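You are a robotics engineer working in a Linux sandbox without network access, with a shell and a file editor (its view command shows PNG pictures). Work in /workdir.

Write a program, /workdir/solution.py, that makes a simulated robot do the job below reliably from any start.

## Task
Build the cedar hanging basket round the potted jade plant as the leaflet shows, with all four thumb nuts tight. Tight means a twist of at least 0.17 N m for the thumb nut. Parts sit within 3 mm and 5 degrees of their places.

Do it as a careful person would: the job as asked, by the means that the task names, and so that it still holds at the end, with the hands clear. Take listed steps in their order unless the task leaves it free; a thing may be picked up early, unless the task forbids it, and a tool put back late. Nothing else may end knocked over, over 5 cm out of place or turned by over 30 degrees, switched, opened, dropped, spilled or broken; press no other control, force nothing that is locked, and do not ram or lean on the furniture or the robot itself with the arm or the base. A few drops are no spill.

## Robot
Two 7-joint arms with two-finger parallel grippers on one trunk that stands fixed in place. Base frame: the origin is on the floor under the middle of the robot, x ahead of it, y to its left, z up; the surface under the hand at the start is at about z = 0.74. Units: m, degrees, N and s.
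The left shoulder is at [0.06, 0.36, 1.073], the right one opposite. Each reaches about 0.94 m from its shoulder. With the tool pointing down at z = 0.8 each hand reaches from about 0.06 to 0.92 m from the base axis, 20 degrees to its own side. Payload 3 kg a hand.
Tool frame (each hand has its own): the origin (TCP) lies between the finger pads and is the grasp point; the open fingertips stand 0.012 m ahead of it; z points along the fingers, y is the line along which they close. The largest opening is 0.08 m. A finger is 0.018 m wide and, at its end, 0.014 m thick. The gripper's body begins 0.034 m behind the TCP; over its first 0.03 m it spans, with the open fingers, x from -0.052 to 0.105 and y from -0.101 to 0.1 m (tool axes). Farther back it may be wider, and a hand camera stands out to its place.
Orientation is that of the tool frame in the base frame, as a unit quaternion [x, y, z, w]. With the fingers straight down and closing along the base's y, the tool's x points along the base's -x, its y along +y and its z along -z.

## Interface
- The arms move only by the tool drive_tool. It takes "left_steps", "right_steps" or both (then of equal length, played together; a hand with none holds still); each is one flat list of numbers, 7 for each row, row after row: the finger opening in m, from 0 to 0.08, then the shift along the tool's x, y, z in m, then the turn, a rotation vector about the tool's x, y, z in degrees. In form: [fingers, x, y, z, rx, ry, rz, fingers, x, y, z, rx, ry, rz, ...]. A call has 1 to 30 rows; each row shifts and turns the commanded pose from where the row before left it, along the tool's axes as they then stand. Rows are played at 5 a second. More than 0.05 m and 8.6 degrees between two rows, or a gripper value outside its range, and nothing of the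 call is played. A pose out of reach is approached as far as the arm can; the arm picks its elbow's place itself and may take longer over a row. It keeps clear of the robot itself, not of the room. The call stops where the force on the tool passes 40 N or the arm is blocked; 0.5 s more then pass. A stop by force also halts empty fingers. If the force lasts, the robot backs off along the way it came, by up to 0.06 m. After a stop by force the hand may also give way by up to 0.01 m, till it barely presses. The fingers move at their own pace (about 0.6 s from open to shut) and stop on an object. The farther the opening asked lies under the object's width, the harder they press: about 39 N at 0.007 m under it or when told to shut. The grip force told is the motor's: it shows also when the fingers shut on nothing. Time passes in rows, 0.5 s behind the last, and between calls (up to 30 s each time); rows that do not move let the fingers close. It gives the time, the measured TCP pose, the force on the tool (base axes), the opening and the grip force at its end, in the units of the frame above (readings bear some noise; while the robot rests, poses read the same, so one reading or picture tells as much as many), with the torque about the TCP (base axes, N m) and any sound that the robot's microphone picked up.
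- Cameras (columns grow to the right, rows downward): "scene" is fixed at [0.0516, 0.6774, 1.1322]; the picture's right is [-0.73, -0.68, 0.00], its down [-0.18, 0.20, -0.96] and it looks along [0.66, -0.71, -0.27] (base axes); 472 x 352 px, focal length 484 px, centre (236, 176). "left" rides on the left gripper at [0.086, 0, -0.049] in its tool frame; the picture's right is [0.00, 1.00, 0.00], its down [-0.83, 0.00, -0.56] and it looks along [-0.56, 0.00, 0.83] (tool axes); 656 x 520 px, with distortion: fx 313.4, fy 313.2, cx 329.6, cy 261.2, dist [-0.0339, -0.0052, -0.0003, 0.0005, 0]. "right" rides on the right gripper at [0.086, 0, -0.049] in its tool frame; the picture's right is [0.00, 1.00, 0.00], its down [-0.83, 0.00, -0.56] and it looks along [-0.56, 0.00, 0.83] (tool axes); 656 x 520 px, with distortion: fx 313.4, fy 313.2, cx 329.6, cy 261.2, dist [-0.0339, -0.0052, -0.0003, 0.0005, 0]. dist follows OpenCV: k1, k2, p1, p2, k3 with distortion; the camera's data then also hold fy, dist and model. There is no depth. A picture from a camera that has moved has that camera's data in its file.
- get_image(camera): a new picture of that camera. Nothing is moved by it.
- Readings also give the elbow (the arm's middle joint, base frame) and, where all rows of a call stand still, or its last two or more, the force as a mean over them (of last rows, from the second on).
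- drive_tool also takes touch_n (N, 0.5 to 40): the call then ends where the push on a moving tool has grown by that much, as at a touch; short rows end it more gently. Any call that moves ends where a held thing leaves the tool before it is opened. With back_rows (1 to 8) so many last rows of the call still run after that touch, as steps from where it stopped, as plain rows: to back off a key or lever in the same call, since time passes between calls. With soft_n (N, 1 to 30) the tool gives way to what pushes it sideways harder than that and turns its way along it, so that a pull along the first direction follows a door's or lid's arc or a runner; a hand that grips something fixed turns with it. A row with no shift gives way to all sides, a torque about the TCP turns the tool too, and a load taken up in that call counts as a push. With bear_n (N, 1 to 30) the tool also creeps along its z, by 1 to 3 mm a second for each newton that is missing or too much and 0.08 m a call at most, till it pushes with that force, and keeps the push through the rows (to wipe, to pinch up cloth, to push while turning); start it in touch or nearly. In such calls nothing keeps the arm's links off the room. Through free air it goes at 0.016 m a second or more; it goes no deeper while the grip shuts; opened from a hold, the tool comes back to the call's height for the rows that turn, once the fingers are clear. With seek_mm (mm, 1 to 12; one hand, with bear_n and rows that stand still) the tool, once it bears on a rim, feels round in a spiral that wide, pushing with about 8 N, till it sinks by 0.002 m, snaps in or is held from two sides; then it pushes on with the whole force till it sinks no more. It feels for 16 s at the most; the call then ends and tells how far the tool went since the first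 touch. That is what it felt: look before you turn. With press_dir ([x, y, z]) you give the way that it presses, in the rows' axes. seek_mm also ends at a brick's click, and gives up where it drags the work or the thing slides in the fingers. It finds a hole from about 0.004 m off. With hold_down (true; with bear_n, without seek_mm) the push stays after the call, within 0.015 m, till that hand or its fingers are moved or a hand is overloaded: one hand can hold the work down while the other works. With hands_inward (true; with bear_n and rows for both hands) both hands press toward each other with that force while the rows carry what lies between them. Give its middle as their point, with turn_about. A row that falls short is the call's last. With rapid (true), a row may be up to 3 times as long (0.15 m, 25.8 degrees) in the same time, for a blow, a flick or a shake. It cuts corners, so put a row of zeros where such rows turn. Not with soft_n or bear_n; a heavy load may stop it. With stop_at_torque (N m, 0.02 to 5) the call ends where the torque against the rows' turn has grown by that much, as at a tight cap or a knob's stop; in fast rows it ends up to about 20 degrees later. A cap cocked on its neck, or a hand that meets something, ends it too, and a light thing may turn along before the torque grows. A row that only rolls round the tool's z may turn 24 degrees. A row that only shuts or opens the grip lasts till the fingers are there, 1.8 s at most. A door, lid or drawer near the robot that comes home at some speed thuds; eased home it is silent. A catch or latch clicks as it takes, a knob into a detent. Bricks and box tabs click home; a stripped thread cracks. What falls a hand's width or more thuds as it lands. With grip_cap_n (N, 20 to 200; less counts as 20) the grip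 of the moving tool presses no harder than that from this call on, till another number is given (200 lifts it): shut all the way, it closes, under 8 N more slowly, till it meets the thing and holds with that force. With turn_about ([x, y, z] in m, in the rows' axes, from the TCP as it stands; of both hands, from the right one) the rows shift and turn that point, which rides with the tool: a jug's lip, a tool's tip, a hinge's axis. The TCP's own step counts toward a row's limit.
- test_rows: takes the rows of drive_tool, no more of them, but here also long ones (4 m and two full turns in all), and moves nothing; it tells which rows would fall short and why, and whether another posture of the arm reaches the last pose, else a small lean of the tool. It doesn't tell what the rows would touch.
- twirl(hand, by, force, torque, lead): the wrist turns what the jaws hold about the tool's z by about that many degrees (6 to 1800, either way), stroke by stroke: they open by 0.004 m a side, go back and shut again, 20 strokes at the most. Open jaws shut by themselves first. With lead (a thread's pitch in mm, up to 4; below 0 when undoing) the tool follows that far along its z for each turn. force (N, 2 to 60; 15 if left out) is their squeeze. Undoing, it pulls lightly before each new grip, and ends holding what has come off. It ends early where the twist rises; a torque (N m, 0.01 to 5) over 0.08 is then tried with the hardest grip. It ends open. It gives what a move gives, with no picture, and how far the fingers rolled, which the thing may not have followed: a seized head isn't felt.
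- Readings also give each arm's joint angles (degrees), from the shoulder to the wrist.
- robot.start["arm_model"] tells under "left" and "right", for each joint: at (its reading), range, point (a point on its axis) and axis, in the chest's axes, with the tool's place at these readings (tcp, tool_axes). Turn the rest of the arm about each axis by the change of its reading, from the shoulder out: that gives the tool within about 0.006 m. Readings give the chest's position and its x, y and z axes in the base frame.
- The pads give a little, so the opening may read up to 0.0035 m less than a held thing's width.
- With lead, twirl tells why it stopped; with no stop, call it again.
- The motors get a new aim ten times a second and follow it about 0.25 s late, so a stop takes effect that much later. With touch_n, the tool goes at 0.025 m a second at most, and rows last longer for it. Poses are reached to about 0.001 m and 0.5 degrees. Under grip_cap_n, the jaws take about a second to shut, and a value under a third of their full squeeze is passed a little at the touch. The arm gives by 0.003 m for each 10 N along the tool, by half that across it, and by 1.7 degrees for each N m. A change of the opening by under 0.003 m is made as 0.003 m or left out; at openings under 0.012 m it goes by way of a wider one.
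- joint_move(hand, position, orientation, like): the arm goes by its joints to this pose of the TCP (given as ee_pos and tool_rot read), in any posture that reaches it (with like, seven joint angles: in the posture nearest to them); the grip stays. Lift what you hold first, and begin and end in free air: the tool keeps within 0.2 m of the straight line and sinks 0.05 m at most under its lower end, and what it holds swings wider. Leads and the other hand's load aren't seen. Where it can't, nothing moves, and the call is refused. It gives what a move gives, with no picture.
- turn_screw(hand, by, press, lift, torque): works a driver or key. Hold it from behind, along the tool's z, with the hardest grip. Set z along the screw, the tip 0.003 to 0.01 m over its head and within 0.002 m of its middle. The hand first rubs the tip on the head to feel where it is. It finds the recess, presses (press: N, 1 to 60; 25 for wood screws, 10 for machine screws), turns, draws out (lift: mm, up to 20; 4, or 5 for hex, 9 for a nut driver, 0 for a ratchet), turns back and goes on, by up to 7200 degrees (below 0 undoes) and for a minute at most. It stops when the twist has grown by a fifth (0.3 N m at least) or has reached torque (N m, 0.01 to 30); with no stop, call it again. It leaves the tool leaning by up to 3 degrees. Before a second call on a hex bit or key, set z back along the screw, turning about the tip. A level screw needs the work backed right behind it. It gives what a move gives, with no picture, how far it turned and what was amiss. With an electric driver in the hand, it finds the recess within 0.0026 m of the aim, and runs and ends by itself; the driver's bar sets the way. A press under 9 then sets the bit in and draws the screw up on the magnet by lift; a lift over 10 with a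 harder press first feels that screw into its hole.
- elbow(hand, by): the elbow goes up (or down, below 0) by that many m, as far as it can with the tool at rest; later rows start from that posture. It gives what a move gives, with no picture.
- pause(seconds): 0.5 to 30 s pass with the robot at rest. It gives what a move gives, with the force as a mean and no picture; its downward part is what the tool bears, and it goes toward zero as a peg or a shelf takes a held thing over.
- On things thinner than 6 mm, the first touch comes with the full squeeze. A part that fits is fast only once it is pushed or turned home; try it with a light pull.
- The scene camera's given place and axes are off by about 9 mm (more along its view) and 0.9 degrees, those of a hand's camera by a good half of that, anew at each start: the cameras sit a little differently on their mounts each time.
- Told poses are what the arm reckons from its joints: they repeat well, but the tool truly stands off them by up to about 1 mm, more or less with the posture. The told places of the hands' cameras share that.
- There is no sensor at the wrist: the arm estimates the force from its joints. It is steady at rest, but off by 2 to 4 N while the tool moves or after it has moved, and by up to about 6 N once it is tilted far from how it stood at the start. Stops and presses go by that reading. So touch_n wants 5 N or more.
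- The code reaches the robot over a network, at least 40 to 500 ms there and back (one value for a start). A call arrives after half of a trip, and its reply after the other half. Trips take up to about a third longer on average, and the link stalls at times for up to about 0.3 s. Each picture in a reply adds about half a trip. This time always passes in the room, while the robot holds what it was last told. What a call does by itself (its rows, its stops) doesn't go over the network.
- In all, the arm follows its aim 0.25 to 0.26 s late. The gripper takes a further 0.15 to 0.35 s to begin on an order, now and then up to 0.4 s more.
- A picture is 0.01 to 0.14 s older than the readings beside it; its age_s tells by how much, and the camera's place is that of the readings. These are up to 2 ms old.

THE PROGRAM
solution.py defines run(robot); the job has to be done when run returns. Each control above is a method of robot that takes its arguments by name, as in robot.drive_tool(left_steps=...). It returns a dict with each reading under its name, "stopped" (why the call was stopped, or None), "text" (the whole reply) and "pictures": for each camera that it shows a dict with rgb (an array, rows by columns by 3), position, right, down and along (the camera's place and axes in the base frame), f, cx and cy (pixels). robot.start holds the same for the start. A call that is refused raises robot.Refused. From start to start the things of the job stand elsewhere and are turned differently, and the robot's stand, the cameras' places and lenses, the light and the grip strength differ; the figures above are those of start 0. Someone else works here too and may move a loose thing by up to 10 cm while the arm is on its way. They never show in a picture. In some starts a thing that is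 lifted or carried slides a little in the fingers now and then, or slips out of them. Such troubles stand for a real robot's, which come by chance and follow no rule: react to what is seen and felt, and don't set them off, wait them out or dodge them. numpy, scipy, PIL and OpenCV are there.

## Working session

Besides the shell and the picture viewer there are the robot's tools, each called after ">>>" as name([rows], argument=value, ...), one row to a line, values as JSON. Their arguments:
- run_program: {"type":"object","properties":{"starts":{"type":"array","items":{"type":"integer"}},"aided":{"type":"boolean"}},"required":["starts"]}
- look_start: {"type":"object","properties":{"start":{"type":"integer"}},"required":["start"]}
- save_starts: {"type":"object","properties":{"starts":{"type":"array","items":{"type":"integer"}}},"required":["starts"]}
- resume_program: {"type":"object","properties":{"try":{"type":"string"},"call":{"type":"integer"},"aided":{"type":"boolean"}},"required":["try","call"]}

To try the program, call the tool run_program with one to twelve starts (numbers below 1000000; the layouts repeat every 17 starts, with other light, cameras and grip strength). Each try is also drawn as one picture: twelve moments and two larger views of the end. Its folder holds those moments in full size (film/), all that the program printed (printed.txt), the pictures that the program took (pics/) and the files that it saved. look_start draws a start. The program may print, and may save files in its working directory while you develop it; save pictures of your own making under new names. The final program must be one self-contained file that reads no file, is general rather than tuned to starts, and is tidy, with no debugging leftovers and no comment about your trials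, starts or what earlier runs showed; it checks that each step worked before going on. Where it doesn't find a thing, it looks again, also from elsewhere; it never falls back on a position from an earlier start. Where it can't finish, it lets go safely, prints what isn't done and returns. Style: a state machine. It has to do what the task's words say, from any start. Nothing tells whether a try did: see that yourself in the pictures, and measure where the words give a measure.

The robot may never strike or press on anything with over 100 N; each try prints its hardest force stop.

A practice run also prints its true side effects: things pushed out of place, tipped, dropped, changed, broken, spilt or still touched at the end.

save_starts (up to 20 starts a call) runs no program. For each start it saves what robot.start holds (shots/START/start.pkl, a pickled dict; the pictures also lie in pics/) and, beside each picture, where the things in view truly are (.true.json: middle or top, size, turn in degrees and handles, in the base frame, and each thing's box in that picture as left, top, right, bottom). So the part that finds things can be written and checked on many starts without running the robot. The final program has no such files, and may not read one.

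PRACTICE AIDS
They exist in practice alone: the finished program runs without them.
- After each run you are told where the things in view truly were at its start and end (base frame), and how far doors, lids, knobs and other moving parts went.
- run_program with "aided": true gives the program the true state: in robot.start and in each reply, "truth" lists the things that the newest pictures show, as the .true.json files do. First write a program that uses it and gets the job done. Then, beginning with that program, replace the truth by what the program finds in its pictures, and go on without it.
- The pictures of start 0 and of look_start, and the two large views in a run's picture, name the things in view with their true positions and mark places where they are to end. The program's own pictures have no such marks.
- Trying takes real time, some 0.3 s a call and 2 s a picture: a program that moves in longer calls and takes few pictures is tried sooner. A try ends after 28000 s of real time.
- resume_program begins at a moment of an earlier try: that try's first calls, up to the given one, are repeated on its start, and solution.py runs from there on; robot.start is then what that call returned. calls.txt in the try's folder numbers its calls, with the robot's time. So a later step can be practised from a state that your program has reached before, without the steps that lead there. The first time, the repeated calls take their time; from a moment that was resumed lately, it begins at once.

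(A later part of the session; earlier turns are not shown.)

```bash
cd /workdir; cat src/15_view.py src/16_fit.py src/17_calib.py
```

```text
# ---------------------------------------------------------------- cameras

BLENDS = {"red": (1, 0, 0), "blue": (0, 0, 1), "warm": (1, 0, -1), "gold": (0, 1, -1), "lush": (-1.3, 1, 0)}


def camera_axes(picture):
    return Rotation.from_matrix(np.stack([picture["right"], picture["down"], picture["along"]], 1)).as_matrix()


class Lens:
    """What stays the same for a hand's camera: its mount in the tool frame and its colour cast."""

    def __init__(self, picture, tool):
        self.mount = tool.inverse() @ Pose(picture["position"], camera_axes(picture))
        self.told_axes = self.mount.R
        self.balance = np.ones(3, np.float32)

    def balance_on(self, views):
        """Takes the commonest colour, that of the table, for grey."""
        pixels = np.vstack([view.rgb[20:340:6, 20:-20:6].reshape(-1, 3) for view in views]) + 4.0
        tints = np.log(pixels / pixels[:, 1:2])
        tint = np.median(tints, 0)
        for _ in range(4):
            tint = np.median(tints[np.abs(tints - tint).max(1) < 0.06], 0)
        self.balance = np.exp(-tint).astype(np.float32)


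class View:
    """A picture of a hand's camera, with projection and maps of the materials in it."""

    def __init__(self, picture, tool, opening, lens):
        self.rgb = np.asarray(picture["rgb"])
        self.lens, self.opening, self.told = lens, opening, tool
        self.axes = camera_axes(picture)
        self.focal = np.array([picture["f"], picture.get("fy", picture["f"])], float)
        self.centre = np.array([picture["cx"], picture["cy"]], float) - 0.5
        self.dist = np.array(picture.get("dist", np.zeros(5)), float)
        self.size = np.array(self.rgb.shape[1::-1])
        self.maps, self.held = {}, []

    @property
    def tool(self):
        return Pose(self.told.p, self.axes @ self.lens.told_axes.T)

    @property
    def camera(self):
        return self.tool @ self.lens.mount

    def distort(self, x, y):
        k1, k2, p1, p2, k3 = self.dist
        r = x * x + y * y
        gain = 1 + r * (k1 + r * (k2 + r * k3))
        return x * gain + 2 * p1 * x * y + p2 * (r + 2 * x * x), y * gain + p1 * (r + 2 * y * y) + 2 * p2 * x * y

    def project(self, points):
        camera = self.camera
        q = (np.asarray(points) - camera.p) @ camera.R
        depth = np.maximum(q[..., 2], 1e-4)
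        x, y = self.distort(np.clip(q[..., 0] / depth, -1.4, 1.4), np.clip(q[..., 1] / depth, -1.4, 1.4))
        return np.stack([x, y], -1) * self.focal + self.centre

    def rays(self, pixels):
        wanted = (np.asarray(pixels, float) - self.centre) / self.focal
        flat = wanted.copy()
        for _ in range(6):
            flat += wanted - np.stack(self.distort(flat[..., 0], flat[..., 1]), -1)
        return np.concatenate([flat, np.ones_like(flat[..., :1])], -1) @ self.camera.R.T

    def on_plane(self, pixels, z):
        rays, eye = self.rays(pixels), self.camera.p
        return eye + rays * (z - eye[2]) / np.minimum(rays[..., 2:], -1e-6)

    def sample(self, name, pixels):
        """A map's values at pixel places (an array of rows by columns by 2); zero outside the picture."""
        pixels = np.asarray(pixels, np.float32)
        if not pixels.size:
            return pixels[..., 0]
        return cv2.remap(self.map(name), pixels[..., 0], pixels[..., 1], cv2.INTER_LINEAR)

    def at(self, name, points):
        return self.sample(name, self.project(points)[None])[0]

    def map(self, name):
        if name not in self.maps:
            self.maps[name] = np.ascontiguousarray(self.compute(name), np.float32)
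        return self.maps[name]

    def compute(self, name):
        if name == "open":
            return self.unhidden()
        colour = self.rgb * self.lens.balance
        if name in BLENDS:
            return colour @ np.float32(BLENDS[name])
        red, green, blue = np.moveaxis(cv2.GaussianBlur(colour, (0, 0), 0.8) + 4, -1, 0)
        ruddy, yellow = np.log(red / green), np.log(green / blue)
        if name == "wood":
            return (ruddy > 0.13) & (yellow > 0.03) & (yellow < 0.22 + 0.9 * ruddy) & (red > 30)
        if name == "brass":
            return (yellow > 0.3 + 0.9 * np.maximum(ruddy, 0)) & (ruddy > -0.12) & (red > 40)
        if name == "green":
            return (ruddy < -0.16) & (yellow > 0.08)
        grey = (np.abs(ruddy) < 0.09) & (np.abs(yellow - 0.01) < 0.11)
        level = np.median(green[grey & (self.map("open") > 0)]) if grey.mean() > 0.02 else 120.0
        if name == "table":
            return grey & (green > 0.5 * level) & (green < 1.45 * level)
        if name == "white":
            return (np.abs(ruddy) < 0.14) & (np.abs(yellow) < 0.25) & (green > min(1.3 * level, 225))
        if name == "wire":
            return np.clip(cv2.medianBlur(np.clip(red, 0, 255).astype(np.uint8), 21) / red - 1, 0, 0.6) * (ruddy < 0.15)
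        raise ValueError(name)

    def unhidden(self):
        """One where the hand's own fingers and body are not in the way."""
        mask = np.zeros(self.rgb.shape[:2], np.uint8)
        mask[3:-3, 3:-3] = 1
        for low, high in finger_boxes(self.opening) + [((-0.02, -0.1, -0.045), (0.02, 0.1, -0.032))]:
            corners = self.tool(box_surface(np.array(low) - 0.001, np.array(high) + 0.001, 0.01))
            cv2.fillConvexPoly(mask, cv2.convexHull(self.project(corners).astype(np.int32)), 0)
        return mask


def finger_boxes(opening):
    """Boxes (low and high corner, tool frame) round both fingers."""
    boxes = []
    for inner, outer, top, bottom, half in ((0.0, 0.0145, -0.006, 0.012, 0.009), (0.0, 0.02, -0.014, -0.006, 0.0095),
                                            (0.009, 0.027, -0.034, -0.014, 0.0105)):
        inner, outer = inner + opening / 2, outer + opening / 2
        boxes += [((-half, inner, top), (half, outer, bottom)), ((-half, -outer, top), (half, -inner, bottom))]
    return boxes


# ---------------------------------------------------------------- fitting shapes to pictures

# How far a pose may give in a fit: m along and degrees about the base's axes.
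ON_TABLE = (0.01, 0.01, 0, 0, 0, 6.0)
STANDING = (0.01, 0.01, 0.001, 0, 0, 6.0)
KNOWN = (0.003, 0.003, 0.001, 0, 0, 1.5)
SEATED = (0.002, 0.002, 0.002, 2.0, 2.0, 2.0)
ANYHOW = (0.01, 0.01, 0.01, 8.0, 8.0, 8.0)


def first_hits(eye, rays, things):
    """For each ray (of unit length) the depth and the material of the first thing that it meets."""
    depth, material = np.full(len(rays), np.inf), np.full(len(rays), "", "U8")
    for thing in things:
        offset = thing.middle - eye
        near = np.flatnonzero(offset @ offset - (rays @ offset) ** 2 < thing.shape.radius ** 2)
        if len(near):
            own_eye, own_rays = thing.pose.inverse()(eye), rays[near] @ thing.pose.R + 1e-12
            for part in thing.shape.solids:
                hit = part.depth(own_eye, own_rays)
                closer = hit < depth[near]
                depth[near[closer]], material[near[closer]] = hit[closer], part.material
    return depth, material


class Edges:
    """The outline of a thing where a view can show it, and how far off it the picture's own edges lie."""

    def __init__(self, thing, view, scene, reach, material, pivot):
        eye, pose = view.camera.p, thing.pose
        parts = [part for part in thing.shape.marks if material in (None, part.material)]
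        outlines = [part.outline(pose.inverse()(eye)) for part in parts]
        points, along, outward = (np.vstack(column) @ pose.R.T for column in zip(*outlines))
        points = points + pose.p
        material = np.repeat([part.material for part in parts], [len(outline[0]) for outline in outlines])
        pixels = view.project(points)
        slopes = (view.project(points + 1e-4 * np.eye(3)[:, None]) - pixels) / 1e-4
        normals = unit(np.einsum("ni,inj->nj", along, slopes))[:, ::-1] * [1, -1]
        normals *= np.where(np.einsum("ni,inj,nj->n", outward, slopes, normals) < 0, -1, 1)[:, None]
        distance = np.linalg.norm(points - eye, axis=1)
        light = np.where(np.isin(material, ("wood", "brass")), view.sample("red", (pixels - 2.5 * normals)[None])[0] / 110, 1)
        keep = np.flatnonzero((view.sample("open", pixels[None])[0] > 0.99) & (light > 0.28))
        beside = pixels[keep] + np.where(np.isin(material[keep], ("hole", "soil")), 0, 2.0)[:, None] * normals[keep]
        depth, behind = first_hits(eye, unit(view.rays(beside)), [thing] + view.held + [t for t in scene if t is not thing])
        keep = keep[(depth > distance[keep] - 0.002) & (behind != material[keep])]
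        self.material, self.pixels, self.normals = material[keep], pixels[keep], normals[keep]
        self.scale = view.focal[0] / distance[keep]
        slope = np.einsum("inj,nj->ni", slopes[:, keep], self.normals)
        self.jacobian = np.hstack([slope, np.cross(points[keep] - pivot, slope)])
        self.shift = np.full(len(keep), np.nan)
        for name in np.unique(self.material):
            rows = self.material == name
            spans, (chart, least) = np.clip(reach * self.scale[rows], 2.0, 30.0), CONTRASTS[name]
            least = least * np.clip(light[keep][rows], 0.45, 1)[:, None]
            self.shift[rows] = strongest_step(view, chart, least, self.pixels[rows], self.normals[rows], spans)


def strongest_step(view, name, least, pixels, normals, spans):
    """How far along each normal (pixels) a map steps down by at least `least`; NaN where it doesn't."""
    steps = np.arange(-np.ceil(spans.max()) - 2, np.ceil(spans.max()) + 2.1, 0.5)
    line = pixels[:, None] + steps[:, None] * normals[:, None]
    drop = ndimage.correlate1d(view.sample(name, line) / least, [0.25, 0.4, 0.35, 0, -0.35, -0.4, -0.25], 1)
    shown = ndimage.minimum_filter1d(view.sample("open", line), 7, 1) > 0.99
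    peak = shown & (drop > 1) & (drop >= ndimage.maximum_filter1d(drop, 3, 1)) & (np.abs(steps) <= spans[:, None])
    worth = np.where(peak, drop * np.exp(-(steps / spans[:, None]) ** 2), 0)
    best = np.clip(worth.argmax(1), 1, len(steps) - 2)
    before, top, after = (drop[np.arange(len(best)), best + k] for k in (-1, 0, 1))
    fine = 0.25 * (before - after) / np.minimum(before - 2 * top + after, -1e-6)
    return np.where(peak.any(1), steps[best] + fine, np.nan)


def fit(thing, views, scene=(), give=ON_TABLE, reaches=(0.006, 0.003, 0.0015), material=None, frame=None, riders=()):
    """Moves a thing's pose till its outline lies on the edges in the views; it gives along and about `frame`.

    Returns the share of the visible outline that found an edge, and the number of visible outline points.
    """
    frame = frame or Pose(thing.pose.p)
    give = np.kron(np.eye(2), frame.R) * np.r_[give[:3], np.radians(give[3:])]
    give[:3] += np.cross(give[3:].T, thing.pose.p - frame.p).T
    moved, share, count = np.zeros(6), 0.0, 0
    for reach in reaches:
        edges = [Edges(part, view, scene, reach, material, thing.pose.p) for view in views for part in (thing, *riders)]
        shift, scale = (np.concatenate([getattr(e, name) for e in edges] + [[]]) for name in ("shift", "scale"))
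        found, count = np.isfinite(shift), len(shift)
        if found.sum() < 6:
            return 0.0, count
        jacobian = np.vstack([e.jacobian for e in edges])[found] @ give
        shift, scale = shift[found], scale[found]
        step = np.zeros(6)
        for slack in np.geomspace(0.6, 0.15, 6):
            weight = 1 / (1 + ((jacobian @ step - shift) / np.maximum(0.6, slack * reach * scale)) ** 2)
            step = np.linalg.solve(jacobian.T * weight @ jacobian + np.eye(6), jacobian.T * weight @ shift - moved)
        thing.pose, moved = thing.pose.nudged(give @ step), moved + step
        share = np.sum(np.abs(jacobian @ step - shift) < np.maximum(1.2, 0.001 * scale)) / count
    return share, count


def best_views(thing, views, count=6):
    """The views that show most of a thing, and largest."""
    def worth(view):
        points = thing.pose(thing.shape.cloud[::max(1, len(thing.shape.cloud) // 60)])
        return view.at("open", points).mean() ** 2 / np.linalg.norm(view.camera.p - thing.middle)
    return [view for view in sorted(views, key=worth, reverse=True)[:count] if worth(view) > 0.1]


# ---------------------------------------------------------------- calibrating a hand's camera on the holes in the parts

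def measure_holes(view, guesses):
    """Middles of the level, round holes near these points, and whether there is one."""
    middles_, spokes = np.array(guesses, float).reshape(-1, 3), circle(UP, 24)
    radii = np.arange(0.0012, 0.0063, 0.0002)
    terms = np.c_[spokes[:, :2], np.ones(len(spokes))]
    for _ in range(4):
        pixels = view.project(middles_[:, None, None] + spokes[:, None] * radii[:, None]).reshape(-1, len(radii), 2)
        profile = view.sample("red", pixels).reshape(-1, len(spokes), len(radii))
        rise = np.maximum(np.diff(profile), 0) ** 3 + 1e-6
        rim = (rise * (radii[1:] - 0.0001)).sum(-1) / rise.sum(-1)
        solution = rim @ np.linalg.pinv(terms).T
        middles_[:, :2] += solution[:, :2]
    inner, outer = profile[..., 0], profile[..., -6]
    shown = view.sample("open", pixels[:, -1].reshape(-1, len(spokes), 2)).min(1) > 0.99
    ringed = np.maximum(*(view.sample(name, pixels[:, -6].reshape(-1, len(spokes), 2)) for name in ("wood", "brass")))
    good = (shown & (ringed.mean(1) > 0.7) & (outer > 1.25 * inner + 8).all(1) & (np.abs(solution[:, 2] - 0.0035) < 0.001)
            & ((rim - solution @ terms.T).std(1) < 0.0003))
    return middles_, good


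def holes_in(view, z):
    """Pixels of all the holes that a view shows at about the height z."""
    red = view.map("red")
    around = cv2.GaussianBlur(red, (0, 0), 4.5)
    dark = (around - cv2.GaussianBlur(red, (0, 0), 1.6)) / (around + 10)
    coloured = cv2.blur(np.maximum(view.map("wood"), view.map("brass")), (13, 13)) > 0.4
    rows, columns = np.nonzero((dark > 0.12) & (dark >= cv2.dilate(dark, np.ones((7, 7)))) & coloured)
    points = view.on_plane(np.c_[columns, rows], z)
    points = points[np.linalg.norm(points - view.camera.p, axis=1) < 0.55]
    points, good = measure_holes(view, points)
    return view.project(points[good])


def meet(eyes, rays, labels):
    """For each label, the point nearest to its rays."""
    across = np.eye(3) - rays[:, :, None] * rays[:, None]
    normal, target = np.zeros((labels.max() + 1, 3, 3)), np.zeros((labels.max() + 1, 3, 1))
    np.add.at(normal, labels, across)
    np.add.at(target, labels, across @ eyes[..., None])
    return np.linalg.solve(normal + 1e-9 * np.eye(3), target)[..., 0]


def sight_lines(views, pixels):
    eyes = np.vstack([np.tile(view.camera.p, (len(own), 1)) for view, own in zip(views, pixels)])
    return eyes, unit(np.vstack([view.rays(own) for view, own in zip(views, pixels)]))


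def rough_mount(lens, views, z):
    """Shifts the mount so that the holes of all views fall together. Returns their places, or None."""
    pixels = [holes_in(view, z) for view in views]
    owner = np.repeat(np.arange(len(views)), [len(own) for own in pixels])
    eyes, rays = sight_lines(views, pixels)
    points = eyes + rays * (z - eyes[:, 2:]) / rays[:, 2:]
    axes = np.array([view.tool.R for view in views])[owner]
    slopes = axes - (rays / rays[:, 2:])[:, :, None] * axes[:, 2:]
    a, b = np.nonzero((owner[:, None] < owner) & (np.linalg.norm(points[:, None] - points, axis=2) < 0.08))
    shifts = np.stack(np.meshgrid(*[np.arange(-0.03, 0.031, 0.003)] * 3), -1).reshape(-1, 3)
    votes = [np.exp(-((points[a] - points[b] + (slopes[a] - slopes[b]) @ shift) ** 2).sum(1) / 0.005 ** 2).sum()
             for shift in shifts]
    shift = shifts[np.argmax(votes)]
    points = points + slopes @ shift
    places = []
    while len(points):
        near = np.linalg.norm(points[:, None] - points, axis=2) < 0.008
        group = near[near.sum(1).argmax()]
        if group.sum() >= 3:
            places.append(points[group].mean(0))
        points = points[~group]
    if len(places) < 5:
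        return None
    lens.mount = lens.mount.shifted(shift)
    return np.array(places)


def calibrate(lens, views, level):
    """Finds the camera's true mount. Returns the height of the table, or None if the views don't suffice."""
    lens.balance_on(views)
    for view in views:
        view.maps.clear()
    told = lens.mount
    places = rough_mount(lens, views, level + SLAT_SIDE - 0.001)
    if places is None:
        return None
    for _ in range(3):
        measured = [measure_holes(view, places) for view in views]
        seen = np.array([good for _, good in measured])
        seen &= seen.sum(0) >= 3
        if seen.any(0).sum() < 5:
            lens.mount = told
            return None
        pixels = [view.project(points[good]) for view, (points, _), good in zip(views, measured, seen)]
        labels, start = np.nonzero(seen)[1], lens.mount

        def misses(twist):
            lens.mount = start.nudged(twist)
            eyes, rays = sight_lines(views, pixels)
            return (np.cross(unit(meet(eyes, rays, labels)[labels] - eyes), rays) * views[0].focal[0]).ravel()

        miss = misses(least_squares(misses, np.zeros(6), x_scale=0.001, loss="cauchy", f_scale=0.2).x)
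        places = meet(*sight_lines(views, pixels), labels)[np.unique(labels)]
    if np.percentile(np.abs(miss), 80) > 0.5:
        lens.mount = told
        return None
    heights = np.sort(places[:, 2])
    return float(np.median(heights[heights > np.percentile(heights, 75) - 0.002])) - SLAT_SIDE
```

```bash
cd /workdir; cat src/18_find.py src/20_arm.py
```

```text
# ---------------------------------------------------------------- finding things in a set of views

CELL = 0.0025
NEAREST = 0.35                        # nothing is put down nearer to the robot than this
LEAFLET_LEAN = 0.45                   # the leaflet leans back by at least this much for each metre of height
GRID = np.stack(np.meshgrid(np.arange(0.24, 1.06, CELL), np.arange(-0.72, 0.56, CELL), indexing="ij"), -1)


def stencil(shape, axes, heights=(-1, 1), growth=0.0):
    """A grid mask of what a turned shape fills between two heights, round its origin."""
    half = int((np.abs(shape.cloud[:, :2]).max() * 1.5 + growth) / CELL) + 2
    mask = np.zeros((2 * half + 1,) * 2, np.uint8)
    for part in shape.solids:
        points = part.surface() @ axes.T
        points = points[(points[:, 2] >= heights[0]) & (points[:, 2] <= heights[1])]
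        if len(points):
            cv2.fillConvexPoly(mask, cv2.convexHull(np.rint(points[:, 1::-1] / CELL + half).astype(np.int32)), 1)
    return grown(mask, growth)


def grown(mask, by):
    size = 2 * int(round(abs(by) / CELL)) + 1
    operation = cv2.dilate if by > 0 else cv2.erode
    return operation(mask.astype(np.uint8), cv2.getStructuringElement(cv2.MORPH_ELLIPSE, (size, size))) > 0


def footprint(things, growth):
    mask = np.zeros(GRID.shape[:2], np.uint8)
    for thing in things:
        cells = np.rint((thing.cloud[:, :2] - GRID[0, 0]) / CELL).astype(np.int32)
        cv2.fillConvexPoly(mask, cv2.convexHull(cells[:, ::-1].copy()), 1)
    return grown(mask, growth)


def is_new(part, scene):
    """Whether a part is not just one of its kind over again."""
    own = footprint([part], 0)
    like = [other for other in scene if other.shape is part.shape and abs(other.pose.p[2] - part.pose.p[2]) < 0.015]
    return (own & footprint(like, 0)).sum() < 0.4 * own.sum()


def leaf_yaw(offsets, weights):
    """The plant's yaw, from how green it is at some offsets from its trunk: the leaves spread along its y axis."""
    return np.degrees(np.angle((weights * (offsets[..., 0] + 1j * offsets[..., 1]) ** 2).sum())) / 2 - 90


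Trial = namedtuple("Trial", "share pose")


class Finder:
    """Lays the views over each other on level planes, and finds the things where they agree."""

    def __init__(self, views, level):
        self.views, self.level = views, level

    def counts(self, height, *names):
        """For each cell of a plane, how many views show each of these materials there."""
        points = np.dstack([GRID[::2, ::2], np.full(GRID[::2, ::2].shape[:2], self.level + height)])
        fine = np.indices(GRID.shape[:2], np.float32)[::-1] / 2
        sums = np.zeros((len(names),) + GRID.shape[:2], np.float32)
        for view in self.views:
            near = np.linalg.norm(points - view.camera.p, axis=2, keepdims=True) < 0.62
            coarse = np.dstack([view.project(points), near]).astype(np.float32)
            pixels = cv2.remap(coarse, *fine, cv2.INTER_LINEAR, borderMode=cv2.BORDER_REPLICATE)
            shown = view.sample("open", pixels) * pixels[..., 2]
            sums += [shown * view.sample(name, pixels) for name in names]
        return sums

    def evidence(self, height, name):
        """Near one where views see the material and none sees the table."""
        hits, misses = self.counts(height, name, "table")
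        return hits / (hits + 3 * misses + 0.7)

    def candidates(self, layers, shape, yaws, least, apart, count):
        """Level poses at which the shape's slices, each given as (map, heights), fit best."""
        best, best_yaw = np.full(GRID.shape[:2], -1.0, np.float32), np.zeros(GRID.shape[:2])
        for yaw in yaws:
            score = 0
            for values, heights in layers:
                inside = stencil(shape, spin("z", yaw), heights)
                border = grown(inside, 0.0075) & ~grown(inside, 0.0025)
                kernel = inside / inside.sum() - 0.6 * border / border.sum()
                score = score + cv2.filter2D(values, -1, kernel.astype(np.float32)) / len(layers)
            best_yaw[score > best] = yaw
            best = np.maximum(best, score)
        poses = []
        while len(poses) < count and best.max() > least:
            cell = np.unravel_index(best.argmax(), best.shape)
            poses.append(flat_pose(*GRID[cell], self.level - shape.low[2], best_yaw[cell]))
            best[np.linalg.norm(GRID - GRID[cell], axis=2) < apart] = -1
        return poses

    def tried(self, thing, pose, scene, give=ON_TABLE):
        """How well a thing fits from this pose on, and the pose that it comes to."""
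        before, thing.pose = thing.pose, pose
        share, count = fit(thing, best_views(thing, self.views), scene, give, (0.008, 0.004, 0.002), riders=thing.slats(scene))
        fitted, thing.pose = thing.pose, before
        return Trial(share if count > 12 else 0.0, fitted)

    def place(self, thing, poses, scene, least):
        """Gives a thing the best pose that fits from these on. False if none does."""
        best = max([self.tried(thing, pose, scene) for pose in poses] + [Trial(0.0, None)], key=lambda trial: trial.share)
        if best.share > least:
            thing.pose = best.pose
        return best.share > least

    def recognise(self, part, scene, least=0.5):
        """Fits a loose part where it is thought to be; if it fits poorly there, in the other ways that it might lie."""
        best = self.tried(part, part.pose, scene, ON_TABLE if abs(part.cloud[:, 2].min() - self.level) < 0.003 else ANYHOW)
        if best.share < 0.88:
            others = [self.tried(part, pose, scene) for pose in ways_to_lie(part.shape, part.pose, self.level)]
            best = max([best] + others, key=lambda trial: trial.share + 0.08 * (trial is best) + 0.04 * (trial.pose.tilt < 1))
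        if best.share < 0.75 and part.shape is not NUT:
            leaning = self.tried(part, best.pose, scene, ANYHOW)
            best = leaning if leaning.share > best.share + 0.15 else best
        if best.share > least:
            part.pose = best.pose
        return best.share > least

    def floor(self, floor, scene):
        """Finds the floor, with the slats that are on it, anywhere on the table."""
        slats = [Block("wood", slat.place.p, np.abs(slat.place.R) @ (SLAT.high - SLAT.low)) for slat in floor.slats(scene)]
        top = max([RAIL_TOP] + [slat.middle[2] + SLAT_SIDE / 2 for slat in slats])
        layers = [(self.evidence(top - 0.002, "wood"), (top - 0.012, top + 0.001)),
                  (self.evidence(top - 0.024, "wood"), (top - 0.032, top - 0.012))]
        poses = self.candidates(layers, Shape("stack", FLOOR.solids + slats), np.arange(0, 180, 4.0), 0.1, 0.04, 3)
        yaw = floor.pose.yaw
        poses = [flat_pose(*pose.p, yaw + wrap(pose.yaw + turn - yaw, 180)) for pose in poses for turn in (0, 90)]
        return self.place(floor, poses, scene, 0.5)

    def plants(self, scene):
        layers = [(self.evidence(z, "green"), (z - 0.012, z + 0.012)) for z in (0.025, 0.055)]
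        plant = Thing(PLANT, Pose(UP))
        if self.place(plant, self.candidates(layers, PLANT, [0.0], 0.15, 0.04, 4), scene, 0.5):
            offsets = GRID - plant.pose.p[:2]
            weight = sum(self.evidence(z, "green") ** 4 for z in (0.115, 0.13, 0.145))
            weight *= np.linalg.norm(offsets, axis=2) < 0.06
            plant.pose = Pose(plant.pose.p, spin("z", leaf_yaw(offsets, weight)))
            yield plant

    def hangers(self, scene):
        layers = []
        for z in (0.002, 0.025, 0.05):
            hits, seen = self.counts(z, "wire", "open")
            layers.append((hits / (seen + 1.5), (z - 0.006, z + 0.006)))
        hanger = Thing(HANGER, Pose(UP))
        if self.place(hanger, self.candidates(layers, HANGER, np.arange(0, 90, 2.0), 0.01, 0.02, 5), scene, 0.45):
            turned = [hanger.pose @ flat_pose(0, 0, 0, yaw) for yaw in (0, 90)]
            loop = np.array([part.a for part in HANGER.solids if part.material == "loop"])
            hanger.pose = max(turned, key=lambda pose: sum(view.at("wire", pose(loop)).sum() for view in self.views))
            yield hanger

    def several(self, shape, evidence, yaws, scene):
        for pose in self.candidates([(evidence, (-1, 1))], shape, yaws, 0.2, 0.012, 6 * KIT[shape]):
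            part = Thing(shape, pose)
            if is_new(part, scene) and self.recognise(part, scene, 0.6) and is_new(part, scene):
                yield part

    def slats(self, scene):
        wood = self.evidence(SLAT_SIDE - 0.001, "wood") * ~footprint([t for t in scene if t.shape is FLOOR], 0.004)
        yield from self.several(SLAT, wood, np.arange(0, 180, 2.0), scene)

    def nuts(self, scene):
        yield from self.several(NUT, self.evidence(0.012, "brass"), [0.0], scene)

    def kit(self, known):
        """All parts that the views show. Those known from before are first looked for where they were."""
        floor = next((thing for thing in known if thing.shape is FLOOR), Thing(FLOOR, Pose(UP)))
        if not (known and self.place(floor, [floor.pose], known, 0.5) or self.floor(floor, known)):
            return []
        things = [floor] + [thing for thing in known if thing.base is floor]
        for part in known:
            if part.loose and self.recognise(part, known) and is_new(part, things):
                things.append(part)
        for shape, search in ((PLANT, self.plants), (HANGER, self.hangers), (SLAT, self.slats), (NUT, self.nuts)):
            for part in islice(search(things), KIT[shape] - sum(thing.shape is shape for thing in things)):
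                things.append(part)
        return things

    def surroundings(self, things):
        """The cells of the table that are free for the job, and points on the walls of all that is not part of it."""
        table, white, seen = self.counts(0.0, "table", "white", "open")
        own = footprint(things, 0.008)
        leaflet = grown(grown(grown((white > 0.45 * seen + 0.2) & ~own, -0.0075), 0.0575), -0.05)
        other = grown(grown((table < 0.25 * seen + 0.3) & ~own & ~grown(leaflet, 0.03), -0.015), 0.015)
        for z in (0.1, 0.15, 0.2, 0.25):
            green, seen = self.counts(z, "green", "open")
            leaves = (green > 0.75 * seen) & (seen > 2.5) & ~footprint([t for t in things if t.shape is PLANT], 0.05)
            other |= grown(grown(leaves, -0.005), 0.005)
        points = []
        for mask, lean in ((leaflet, LEAFLET_LEAN), (other, 0.0)):
            wall = GRID[::3, ::3][(mask & ~grown(mask, -0.0075) & (GRID[..., 0] > NEAREST))[::3, ::3]]
            points += [np.c_[wall + (lean * z, 0), np.full(len(wall), self.level + z)] for z in np.arange(0.005, 0.28, 0.01)]
        return ~leaflet & ~other & (GRID[..., 0] > NEAREST), np.vstack(points)


# ---------------------------------------------------------------- arms

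class Trouble(Exception):
    """A step did not work; the state machine looks again and retries."""


class Surprise(Trouble):
    """A part lies otherwise than was thought; it has been measured, and the step is planned anew."""


Posture = namedtuple("Posture", "spare elbow bend roll wrist")
ELBOW_BACK = 0.05                     # the elbows stay out of the space behind the robot, which no camera shows


class Chain:
    """Reach and wrist range of one arm, from the model that the robot tells; the other hand rests at `neighbour`."""

    def __init__(self, model, chest, neighbour):
        self.neighbour = neighbour
        points = chest(np.array(model["point"], float))
        axes = unit(np.array(model["axis"], float)) @ chest.R.T
        tool = chest @ Pose(model["tcp"], np.array(model["tool_axes"], float).T)
        self.shoulder = points[1]
        self.upper = np.linalg.norm(points[3] - points[1])
        self.fore = np.linalg.norm(points[5] - points[3])
        self.kink = np.arccos(abs(axes[4] @ unit(points[5] - points[3])))
        wrist = tool.inverse()(points[5])
        self.length, self.crank = -wrist[2], np.linalg.norm(wrist[:2])
        self.sense = np.sign(axes[6] @ tool.R[:, 2])
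        self.zero = model["at"][6] + self.sense * bearing(wrist)
        self.bend_range, self.roll_range = np.array(model["range"][5:], float)

    def posture(self, pose):
        """With the elbow up: spare reach, how far ahead the elbow is, the last two joints' angles, the wrist's frame."""
        z = pose.R[:, 2]
        flange = pose.p - self.length * z
        left = heading(bearing(flange - self.shoulder) + 90)
        outward = unit(cross(z, left))
        wrist = flange - self.crank * outward
        span = np.linalg.norm(wrist - self.shoulder)
        line = (wrist - self.shoulder) / span
        dip = np.arccos(min((span ** 2 + self.fore ** 2 - self.upper ** 2) / (2 * span * self.fore), 1))
        from_elbow, forearm = (np.cos(angle) * line + np.sin(angle) * cross(left, line) for angle in (dip, dip + self.kink))
        hinge = cross(z, outward) * np.sign(self.shoulder[1])
        back = unit(forearm @ hinge * hinge - forearm)
        middle = self.roll_range.mean()
        return Posture(spare=min(self.upper + self.fore - span, span - 0.2),
                       elbow=(wrist - self.fore * from_elbow - self.shoulder) @ cross(left, UP),
                       bend=np.degrees(np.arctan2(forearm @ outward, forearm @ z)),
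                       roll=middle + wrap(self.zero - self.sense * bearing(-outward @ pose.R) - middle),
                       wrist=Pose(wrist, np.stack([back, cross(hinge, back), hinge], 1)))

    def reaches(self, pose, spare=0.012, play=12.0):
        posture = self.posture(pose)
        return (min(posture.spare, posture.elbow + ELBOW_BACK) >= spare and posture.bend >= self.bend_range[0] + play
                and self.roll_range[0] + play <= posture.roll <= self.roll_range[1] - play
                and all(np.hypot(*(p - self.neighbour)[:2]) > 0.26 + spare for p in (pose.p, posture.wrist.p)))

    def within(self, pose, spare=0.008):
        """The pose itself, or drawn toward the shoulder if it lies too far out."""
        inward = at_height(self.shoulder - pose.p, 0)
        for _ in range(4 * (inward @ inward > 0.25)):
            lack = spare - self.posture(pose).spare
            if lack <= 0:
                break
            pose = pose.shifted((lack + 0.001) * unit(inward))
        return pose

    def path(self, a, b, step=0.04, turn=8.0):
        """Poses from a to b: as straight as the reach allows, and turning the way round that the wrist allows."""
        swing = b.R @ a.R.T
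        yaw = np.degrees(np.arctan2(swing[1, 0] - swing[0, 1], swing[0, 0] + swing[1, 1]))
        wanted = (wrap(bearing(b.p - self.shoulder) - bearing(a.p - self.shoulder))
                  - self.sense * (self.posture(b).roll - self.posture(a).roll))
        if a.gap(b)[1] > 20:
            yaw = wanted + wrap(yaw - wanted)
        lean = rotvec(spin("z", -yaw) @ swing)
        angle = np.hypot(yaw, np.degrees(np.linalg.norm(lean)))
        n = int(max(1, np.ceil(np.linalg.norm(b.p - a.p) / step), np.ceil(angle / turn)))
        way = [Pose(a.p + (b.p - a.p) * t, spin("z", yaw * t) @ rotation(lean * t) @ a.R) for t in np.arange(1, n) / n]
        poses = [a]
        for pose in [self.within(pose) for pose in way] + [b]:
            last, parts = poses[-1], int(np.linalg.norm(pose.p - poses[-1].p) / (step + 0.005)) + 1
            poses += [last.nudged(last.twist_to(pose) * (i + 1) / parts) for i in range(parts)]
        return poses[1:]


class Arm:
    """One arm: its readings, its commanded pose, its gripper and its camera."""

    def __init__(self, robot, name):
        self.robot, self.name = robot, name
        self.side = 1.0 if name == "left" else -1.0
        start = robot.start
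        chest = Pose(start["chest position"], np.array(start["chest axes"], float).T)
        self.parking = Pose([0.54, 0.5 * self.side, 1.14], DOWN)
        self.chain = Chain(start["arm_model"][name], chest, self.parking.p * (1, -1, 1))
        self.read(start)
        self.aim = self.pose
        self.opening = min(self.width, OPEN)
        self.lens = Lens(start["pictures"][name], self.pose)
        self.load = None

    def read(self, reply):
        own = self.name + "_"
        self.pose = Pose(reply[own + "ee_pos"], Rotation.from_quat(reply[own + "tool_rot"]).as_matrix())
        self.force = np.array(reply[own + "contact_force"], float)
        self.torque = np.array(reply[own + "torque"], float)
        self.width = reply[own + "grip_width"]
        self.elbow = np.array(reply[own + "elbow"], float)
        self.stopped = reply["stopped"]

    def play(self, script, **options):
        """Plays a row for each pose or new opening of the fingers. Returns False if the robot stopped on the way."""
        for first in range(0, len(script), 30):
            rows, last = [], self.aim
            for entry in script[first:first + 30]:
                pose, self.opening = (entry, self.opening) if isinstance(entry, Pose) else (last, entry)
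                step = last.inverse() @ pose
                shift, turn = np.round(step.p, 4), np.round(np.degrees(rotvec(step.R)), 2)
                rows += [self.opening, *shift, *turn]
                last = last @ Pose(shift, rotation(np.radians(turn)))
            self.read(self.robot.drive_tool(**{self.name + "_steps": [float(v) for v in rows]}, **options))
            self.aim = self.pose if self.stopped else last
            if self.stopped:
                return False
        return True

    def move(self, *goals, step=0.04, turn=8.0, rest=0, **options):
        """Moves straight from goal to goal, with a still row at each corner and `rest` of them at the end."""
        poses, last = [], self.aim
        for goal in goals:
            if last.gap(goal)[0] > 1e-4 or last.gap(goal)[1] > 0.02:
                poses += poses[-1:] + self.chain.path(last, goal, step, turn)
            last = goal
        return self.play(poses + [last] * rest, **options)

    def go(self, *goals, **options):
        """Moves through free air and comes to rest."""
        if not self.move(*goals, rest=3, **options):
            raise Trouble("the %s hand was stopped: %s" % (self.name, self.stopped))
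        self.aim = self.pose
        if self.pose.gap(goals[-1])[0] > 0.012:
            raise Trouble("the %s hand fell short" % self.name)

    def raise_elbow(self):
        """The elbow wanders sideways as the arm moves about; this sets it upright again."""
        shoulder = self.chain.shoulder
        if abs((self.elbow - shoulder) @ heading(bearing(self.chain.posture(self.pose).wrist.p - shoulder) + 90)) > 0.04:
            self.read(self.robot.elbow(hand=self.name, by=0.2))

    def jaws(self, opening):
        self.play([opening] * 2)

    def look(self):
        picture = self.robot.get_image(camera=self.name)["pictures"][self.name]
        view = View(picture, self.pose, self.width, self.lens)
        self.pose = view.tool
        return view
```

```bash
cd /workdir; cat src/22_room.py src/24_grips.py
```

```text
# ---------------------------------------------------------------- room for the hand

class Hull:
    """Boxes (low and high corner), or the upright cylinders in them, that want a margin of free room."""

    def __init__(self, boxes, margin, rounded=False):
        low, high = np.moveaxis(np.array(boxes, float), 1, 0)
        self.middles, self.halves, self.rounded = (low + high) / 2, (high - low) / 2 + margin, rounded
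        self.corners = (self.middles + self.halves * (2 * np.array(list(np.ndindex(2, 2, 2)))[:, None] - 1)).reshape(-1, 3)
        self.middle = (self.corners.min(0) + self.corners.max(0)) / 2
        self.radius = np.linalg.norm(self.corners - self.middle, axis=1).max()

    def gaps(self, points):
        offsets = np.abs(points[:, None] - self.middles)
        if self.rounded:
            offsets[..., 0] = offsets[..., 1] = np.hypot(offsets[..., 0], offsets[..., 1])
        return (offsets - self.halves).max(2).min(1)


# In the tool's frame: the gripper's body, the box and the camera on it, and the last two links.
PALM = Hull([((-0.021, -0.102, -0.075), (0.021, 0.102, -0.034)), ((-0.033, -0.102, -0.105), (0.033, 0.102, -0.075)),
             ((-0.053, -0.018, -0.079), (-0.02, 0.018, -0.045)), ((0.02, -0.012, -0.105), (0.05, 0.012, -0.083)),
             ((0.05, -0.012, -0.095), (0.075, 0.012, -0.07)), ((0.071, -0.016, -0.09), (0.113, 0.016, -0.059)),
             ((0.08, -0.016, -0.06), (0.103, 0.016, -0.05))], 0.003)
FLANGE = Hull([((-0.044, -0.044, -0.265), (0.044, 0.044, -0.105)), ((-0.088, -0.088, -0.155), (0.088, 0.088, -0.113)),
               ((-0.056, -0.056, -0.265), (0.056, 0.056, -0.155))], 0.005, rounded=True)
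# In the wrist's frame: x toward the elbow, z along the wrist's hinge toward the robot's middle.
WRIST = Hull([((-0.055, -0.055, -0.045), (0.055, 0.055, 0.13))], 0.01, rounded=True)
FOREARM = Hull([((0, -0.055, 0.03), (0.12, 0.055, 0.13)), ((0.12, -0.055, -0.055), (0.22, 0.055, 0.1)),
                ((0.22, -0.06, -0.06), (0.39, 0.06, 0.06))], 0.01)


def hand_hulls(tool, opening):
    """The frames and hulls of a hand at a tool pose."""
    return [(tool, Hull(finger_boxes(opening), 0.001)), (tool, PALM), (tool, FLANGE)]


def arm_hulls(arm, tool, opening):
    wrist = arm.chain.posture(tool).wrist
    return hand_hulls(tool, opening) + [(wrist, WRIST), (wrist, FOREARM)]


def approach_hulls(arm, tool, opening):
    """The arm at a tool pose, and the hand on its way down there."""
    return arm_hulls(arm, tool, opening) + [hull for z in (0.02, 0.05) for hull in hand_hulls(tool.raised(z), opening)]


def thing_hull(shape, pose, margin=0.0):
    """A thing's box, with a margin at its sides."""
    return [(pose, Hull([(shape.low - (margin, margin, -0.004), shape.high + (margin, margin, 0))], 0.0))]


class Room:
    """The points of some things and of the fixed surroundings, above a table."""
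    SIGHT = 0.03

    def __init__(self, things, fixed, level):
        clouds = [thing.cloud for thing in things] + [fixed]
        self.things, self.level = things, level
        self.points = np.vstack(clouds)
        self.squares = (self.points ** 2).sum(1)
        self.owners = np.repeat(np.arange(len(clouds)), [len(cloud) for cloud in clouds])

    def gaps(self, hulls):
        """The gap from the hulls to each thing, then to the fixed surroundings, then to the table."""
        gaps = np.full(len(self.things) + 2, self.SIGHT)
        for frame, hull in hulls:
            middle = frame(hull.middle)
            near = self.squares - 2 * self.points @ middle + middle @ middle < (hull.radius + self.SIGHT) ** 2
            np.minimum.at(gaps, self.owners[near], hull.gaps((self.points[near] - frame.p) @ frame.R))
            gaps[-1] = min(gaps[-1], frame(hull.corners)[:, 2].min() - self.level)
        return gaps

    def clear(self, hulls, margin=0.0):
        gaps = self.gaps(hulls)
        return gaps[:-1].min() > margin and gaps[-1] > 0

    def in_the_way(self, hulls, margin=0.0):
        """The loose things that the hulls meet; None if they meet what can't be moved."""
        gaps = self.gaps(hulls)
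        met = [thing for thing, gap in zip(self.things, gaps) if gap <= margin]
        return met if gaps[-2] > margin and gaps[-1] > 0 and all(thing.loose for thing in met) else None


# ---------------------------------------------------------------- seats and ways to take hold

HOVER = 0.06                          # the hand looks from this far above a grip
NUT_PITCHES = (-10, -20, -26)         # at a nut the hand leans away from the hanger by one of these
NUT_WIDTH, NUT_OPENING = 0.0245, 0.035
THREAD_LENGTH = 0.006                 # a nut drops onto its rod till it stands this far above its seat


def slat_seat(layer, side):
    turn = spin("z", 90 * (layer % 2))
    return Pose(turn @ (0, side * ROD_OFFSET, RAIL_TOP + (layer + 0.5) * SLAT_SIDE), turn)


# Where the parts belong in the floor's frame, in the leaflet's order.
SEATS = {SLAT: [slat_seat(layer, side) for layer in range(3) for side in (-1, 1)],
         PLANT: [Pose(BOARD_TOP * UP)],
         HANGER: [Pose(STACK_TOP * UP)],
         NUT: [Pose(corner + (STACK_TOP + EYE_THICKNESS + NUT_HEIGHT / 2) * UP) for corner in CORNERS]}


class Use(Enum):
    BUILD = "held so that it can be built in"
    CARRY = "held so that it can be put elsewhere"
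    SLIDE = "gripped and slid over the table"
    RAKE = "drawn nearer by the fingertips behind it"


# The tool's pose in the thing's frame, the opening on the way there, the width once shut, and a cost.
Grip = namedtuple("Grip", "use pose opening width cost")


def slat_grips():
    for yaw, pitch, along, opening in product((0, 180), (15, 0, 30), (0, 0.03, -0.03, 0.06, -0.06, -0.08), (0.032, 0.025)):
        use = Use.BUILD if pitch == 15 and along == 0 else Use.CARRY
        pose = Pose((along - 0.004) * heading(yaw) + 0.0065 * UP, tool_axes(yaw, pitch))
        yield Grip(use, pose, opening, SLAT_SIDE, 3 * abs(along) + abs(pitch - 15) / 150 - 10 * opening)
    for yaw, pitch, along in product((90, 270), (35, -30, 45), (0, 0.03, -0.03, 0.055, -0.055, 0.08, -0.08)):
        axes = tool_axes(yaw + 180 * (pitch < 0), pitch)
        edge = np.array([along, 0, SLAT_SIDE / 2]) - SLAT_SIDE / 2 * heading(yaw)
        pose = Pose(edge + axes @ (0.0115 * np.sign(pitch), 0, -0.004), axes)
        yield Grip(Use.RAKE, pose, float(np.clip(0.16 - 2 * abs(along), 0.0, 0.06)), None, 6 * abs(along))


def nut_grip(yaw, pitch):
    use = Use.BUILD if pitch in NUT_PITCHES else Use.CARRY
    return Grip(use, Pose(0.009 * UP, tool_axes(yaw, pitch)), NUT_OPENING, NUT_WIDTH, abs(pitch) / 100)


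def nut_grips():
    return [nut_grip(yaw, pitch) for yaw, pitch in product(range(0, 360, 20), NUT_PITCHES + (20,))]


def plant_grips():
    for yaw, pitch in product((90, 270), (0, 12)):
        yield Grip(Use.BUILD, Pose(0.129 * UP, tool_axes(yaw, pitch)), 0.04, 0.0165, pitch / 50)


def hanger_grips():
    for yaw, pitch in product((0, 180), (0, 12, 24)):
        axes = tool_axes(yaw, pitch)
        yield Grip(Use.BUILD, Pose(0.2245 * UP - 0.009 * axes[:, 2], axes), 0.03, 0.0046, pitch / 100)
    for yaw, pitch in product(range(0, 360, 15), (50, 60)):
        yield Grip(Use.CARRY, Pose(0.195 * UP, tool_axes(yaw, pitch)), 0.06, 0.026, pitch / 100)


def bar_grips(bar):
    """Grips for sliding the basket by one of its rails or slats, given by its pose in the floor's frame."""
    for yaw, along, pitch in product((0, 180), (0, 0.03, 0.045, -0.045), (0, 15)):
        pose = bar @ Pose(along * heading(yaw) + 0.0105 * UP, tool_axes(yaw, pitch))
        yield Grip(Use.SLIDE, pose, 0.032, SLAT_SIDE, abs(along) + pitch / 100)


def fitting(shape, grips):
    """Those grips in which the hand clears the thing itself."""
    room = Room([], shape.cloud, shape.low[2])
    return [grip for grip in grips if room.clear(hand_hulls(grip.pose, grip.opening))]


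GRIPS = {shape: fitting(shape, grips()) for shape, grips in
         ((SLAT, slat_grips), (NUT, nut_grips), (PLANT, plant_grips), (HANGER, hanger_grips))}
RAILS = [flat_pose(side * ROD_OFFSET, 0, RAIL_TOP - SLAT_SIDE / 2, 90) for side in (-1, 1)]


# A part with the axes `before` is taken, and swung about the fingers' closing line till it has the axes `after`.
# A swing that does not help it upright only takes it to a better place.
Swing = namedtuple("Swing", "before grip after helps")


def make_swing(before, point, yaw, pitches, opening, width):
    """The TCP is at `point` from the part's origin, in the base's axes, and the hand's pitch goes from one value to another."""
    start, end = (tool_axes(yaw, pitch) for pitch in pitches)
    grip = Grip(Use.CARRY, Pose(before.T @ point, before.T @ start), opening, width, 0.0)
    return Swing(before, grip, end @ start.T @ before, pitches[0] != pitches[1])


def slat_swings():
    """A slat on its side is stood on end, taken by its other two faces and laid down."""
    for (start, end), yaw in product(((45, -45), (30, -60), (-15, 75)), (0, 180)):
        point = 0.085 * heading(yaw) + 0.0068 * UP
        on_side, flat = (make_swing(axes, point, yaw + 180 * (start < 0), (start, end), 0.036, SLAT_SIDE)
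                         for axes in (spin("x", 90), np.eye(3)))
        yield on_side
        yield Swing(flat.after, flat.grip._replace(opening=0.045), flat.before, True)
    for yaw in (0, 180):
        yield make_swing(spin("x", 90), 0.0065 * UP, yaw, (15, 15), 0.03, SLAT_SIDE)


def nut_swings():
    """A nut on its side is swung till it falls upright; one upside down, till it falls on its side."""
    swings = []
    for tilt, turn in [(tilt, 0) for tilt in NUT_TILTS] + [(180, turn) for turn in range(0, 180, 30)]:
        pose = lying(NUT, spin("y", tilt) @ spin("z", turn), np.zeros(3), 0.0)
        point = pose(0.007 * UP * (1 if tilt < 180 else -1))
        point = at_height(point, max(point[2], 0.0168)) - pose.p
        for yaw, pitches in product((0, 180), product((45, 20, 0, -30), repeat=2)):
            swing = make_swing(pose.R, point, yaw, pitches, NUT_OPENING, NUT_WIDTH)
            rest = Pose(point, swing.after).tilt
            if rest < (26 if tilt < 180 else 110) or pitches == (0, 0):
                swings.append((not swing.helps, rest, swing))
    return [swing for *_, swing in sorted(swings, key=lambda entry: entry[:2])]


SWINGS = {SLAT: list(slat_swings()), NUT: nut_swings()}
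```

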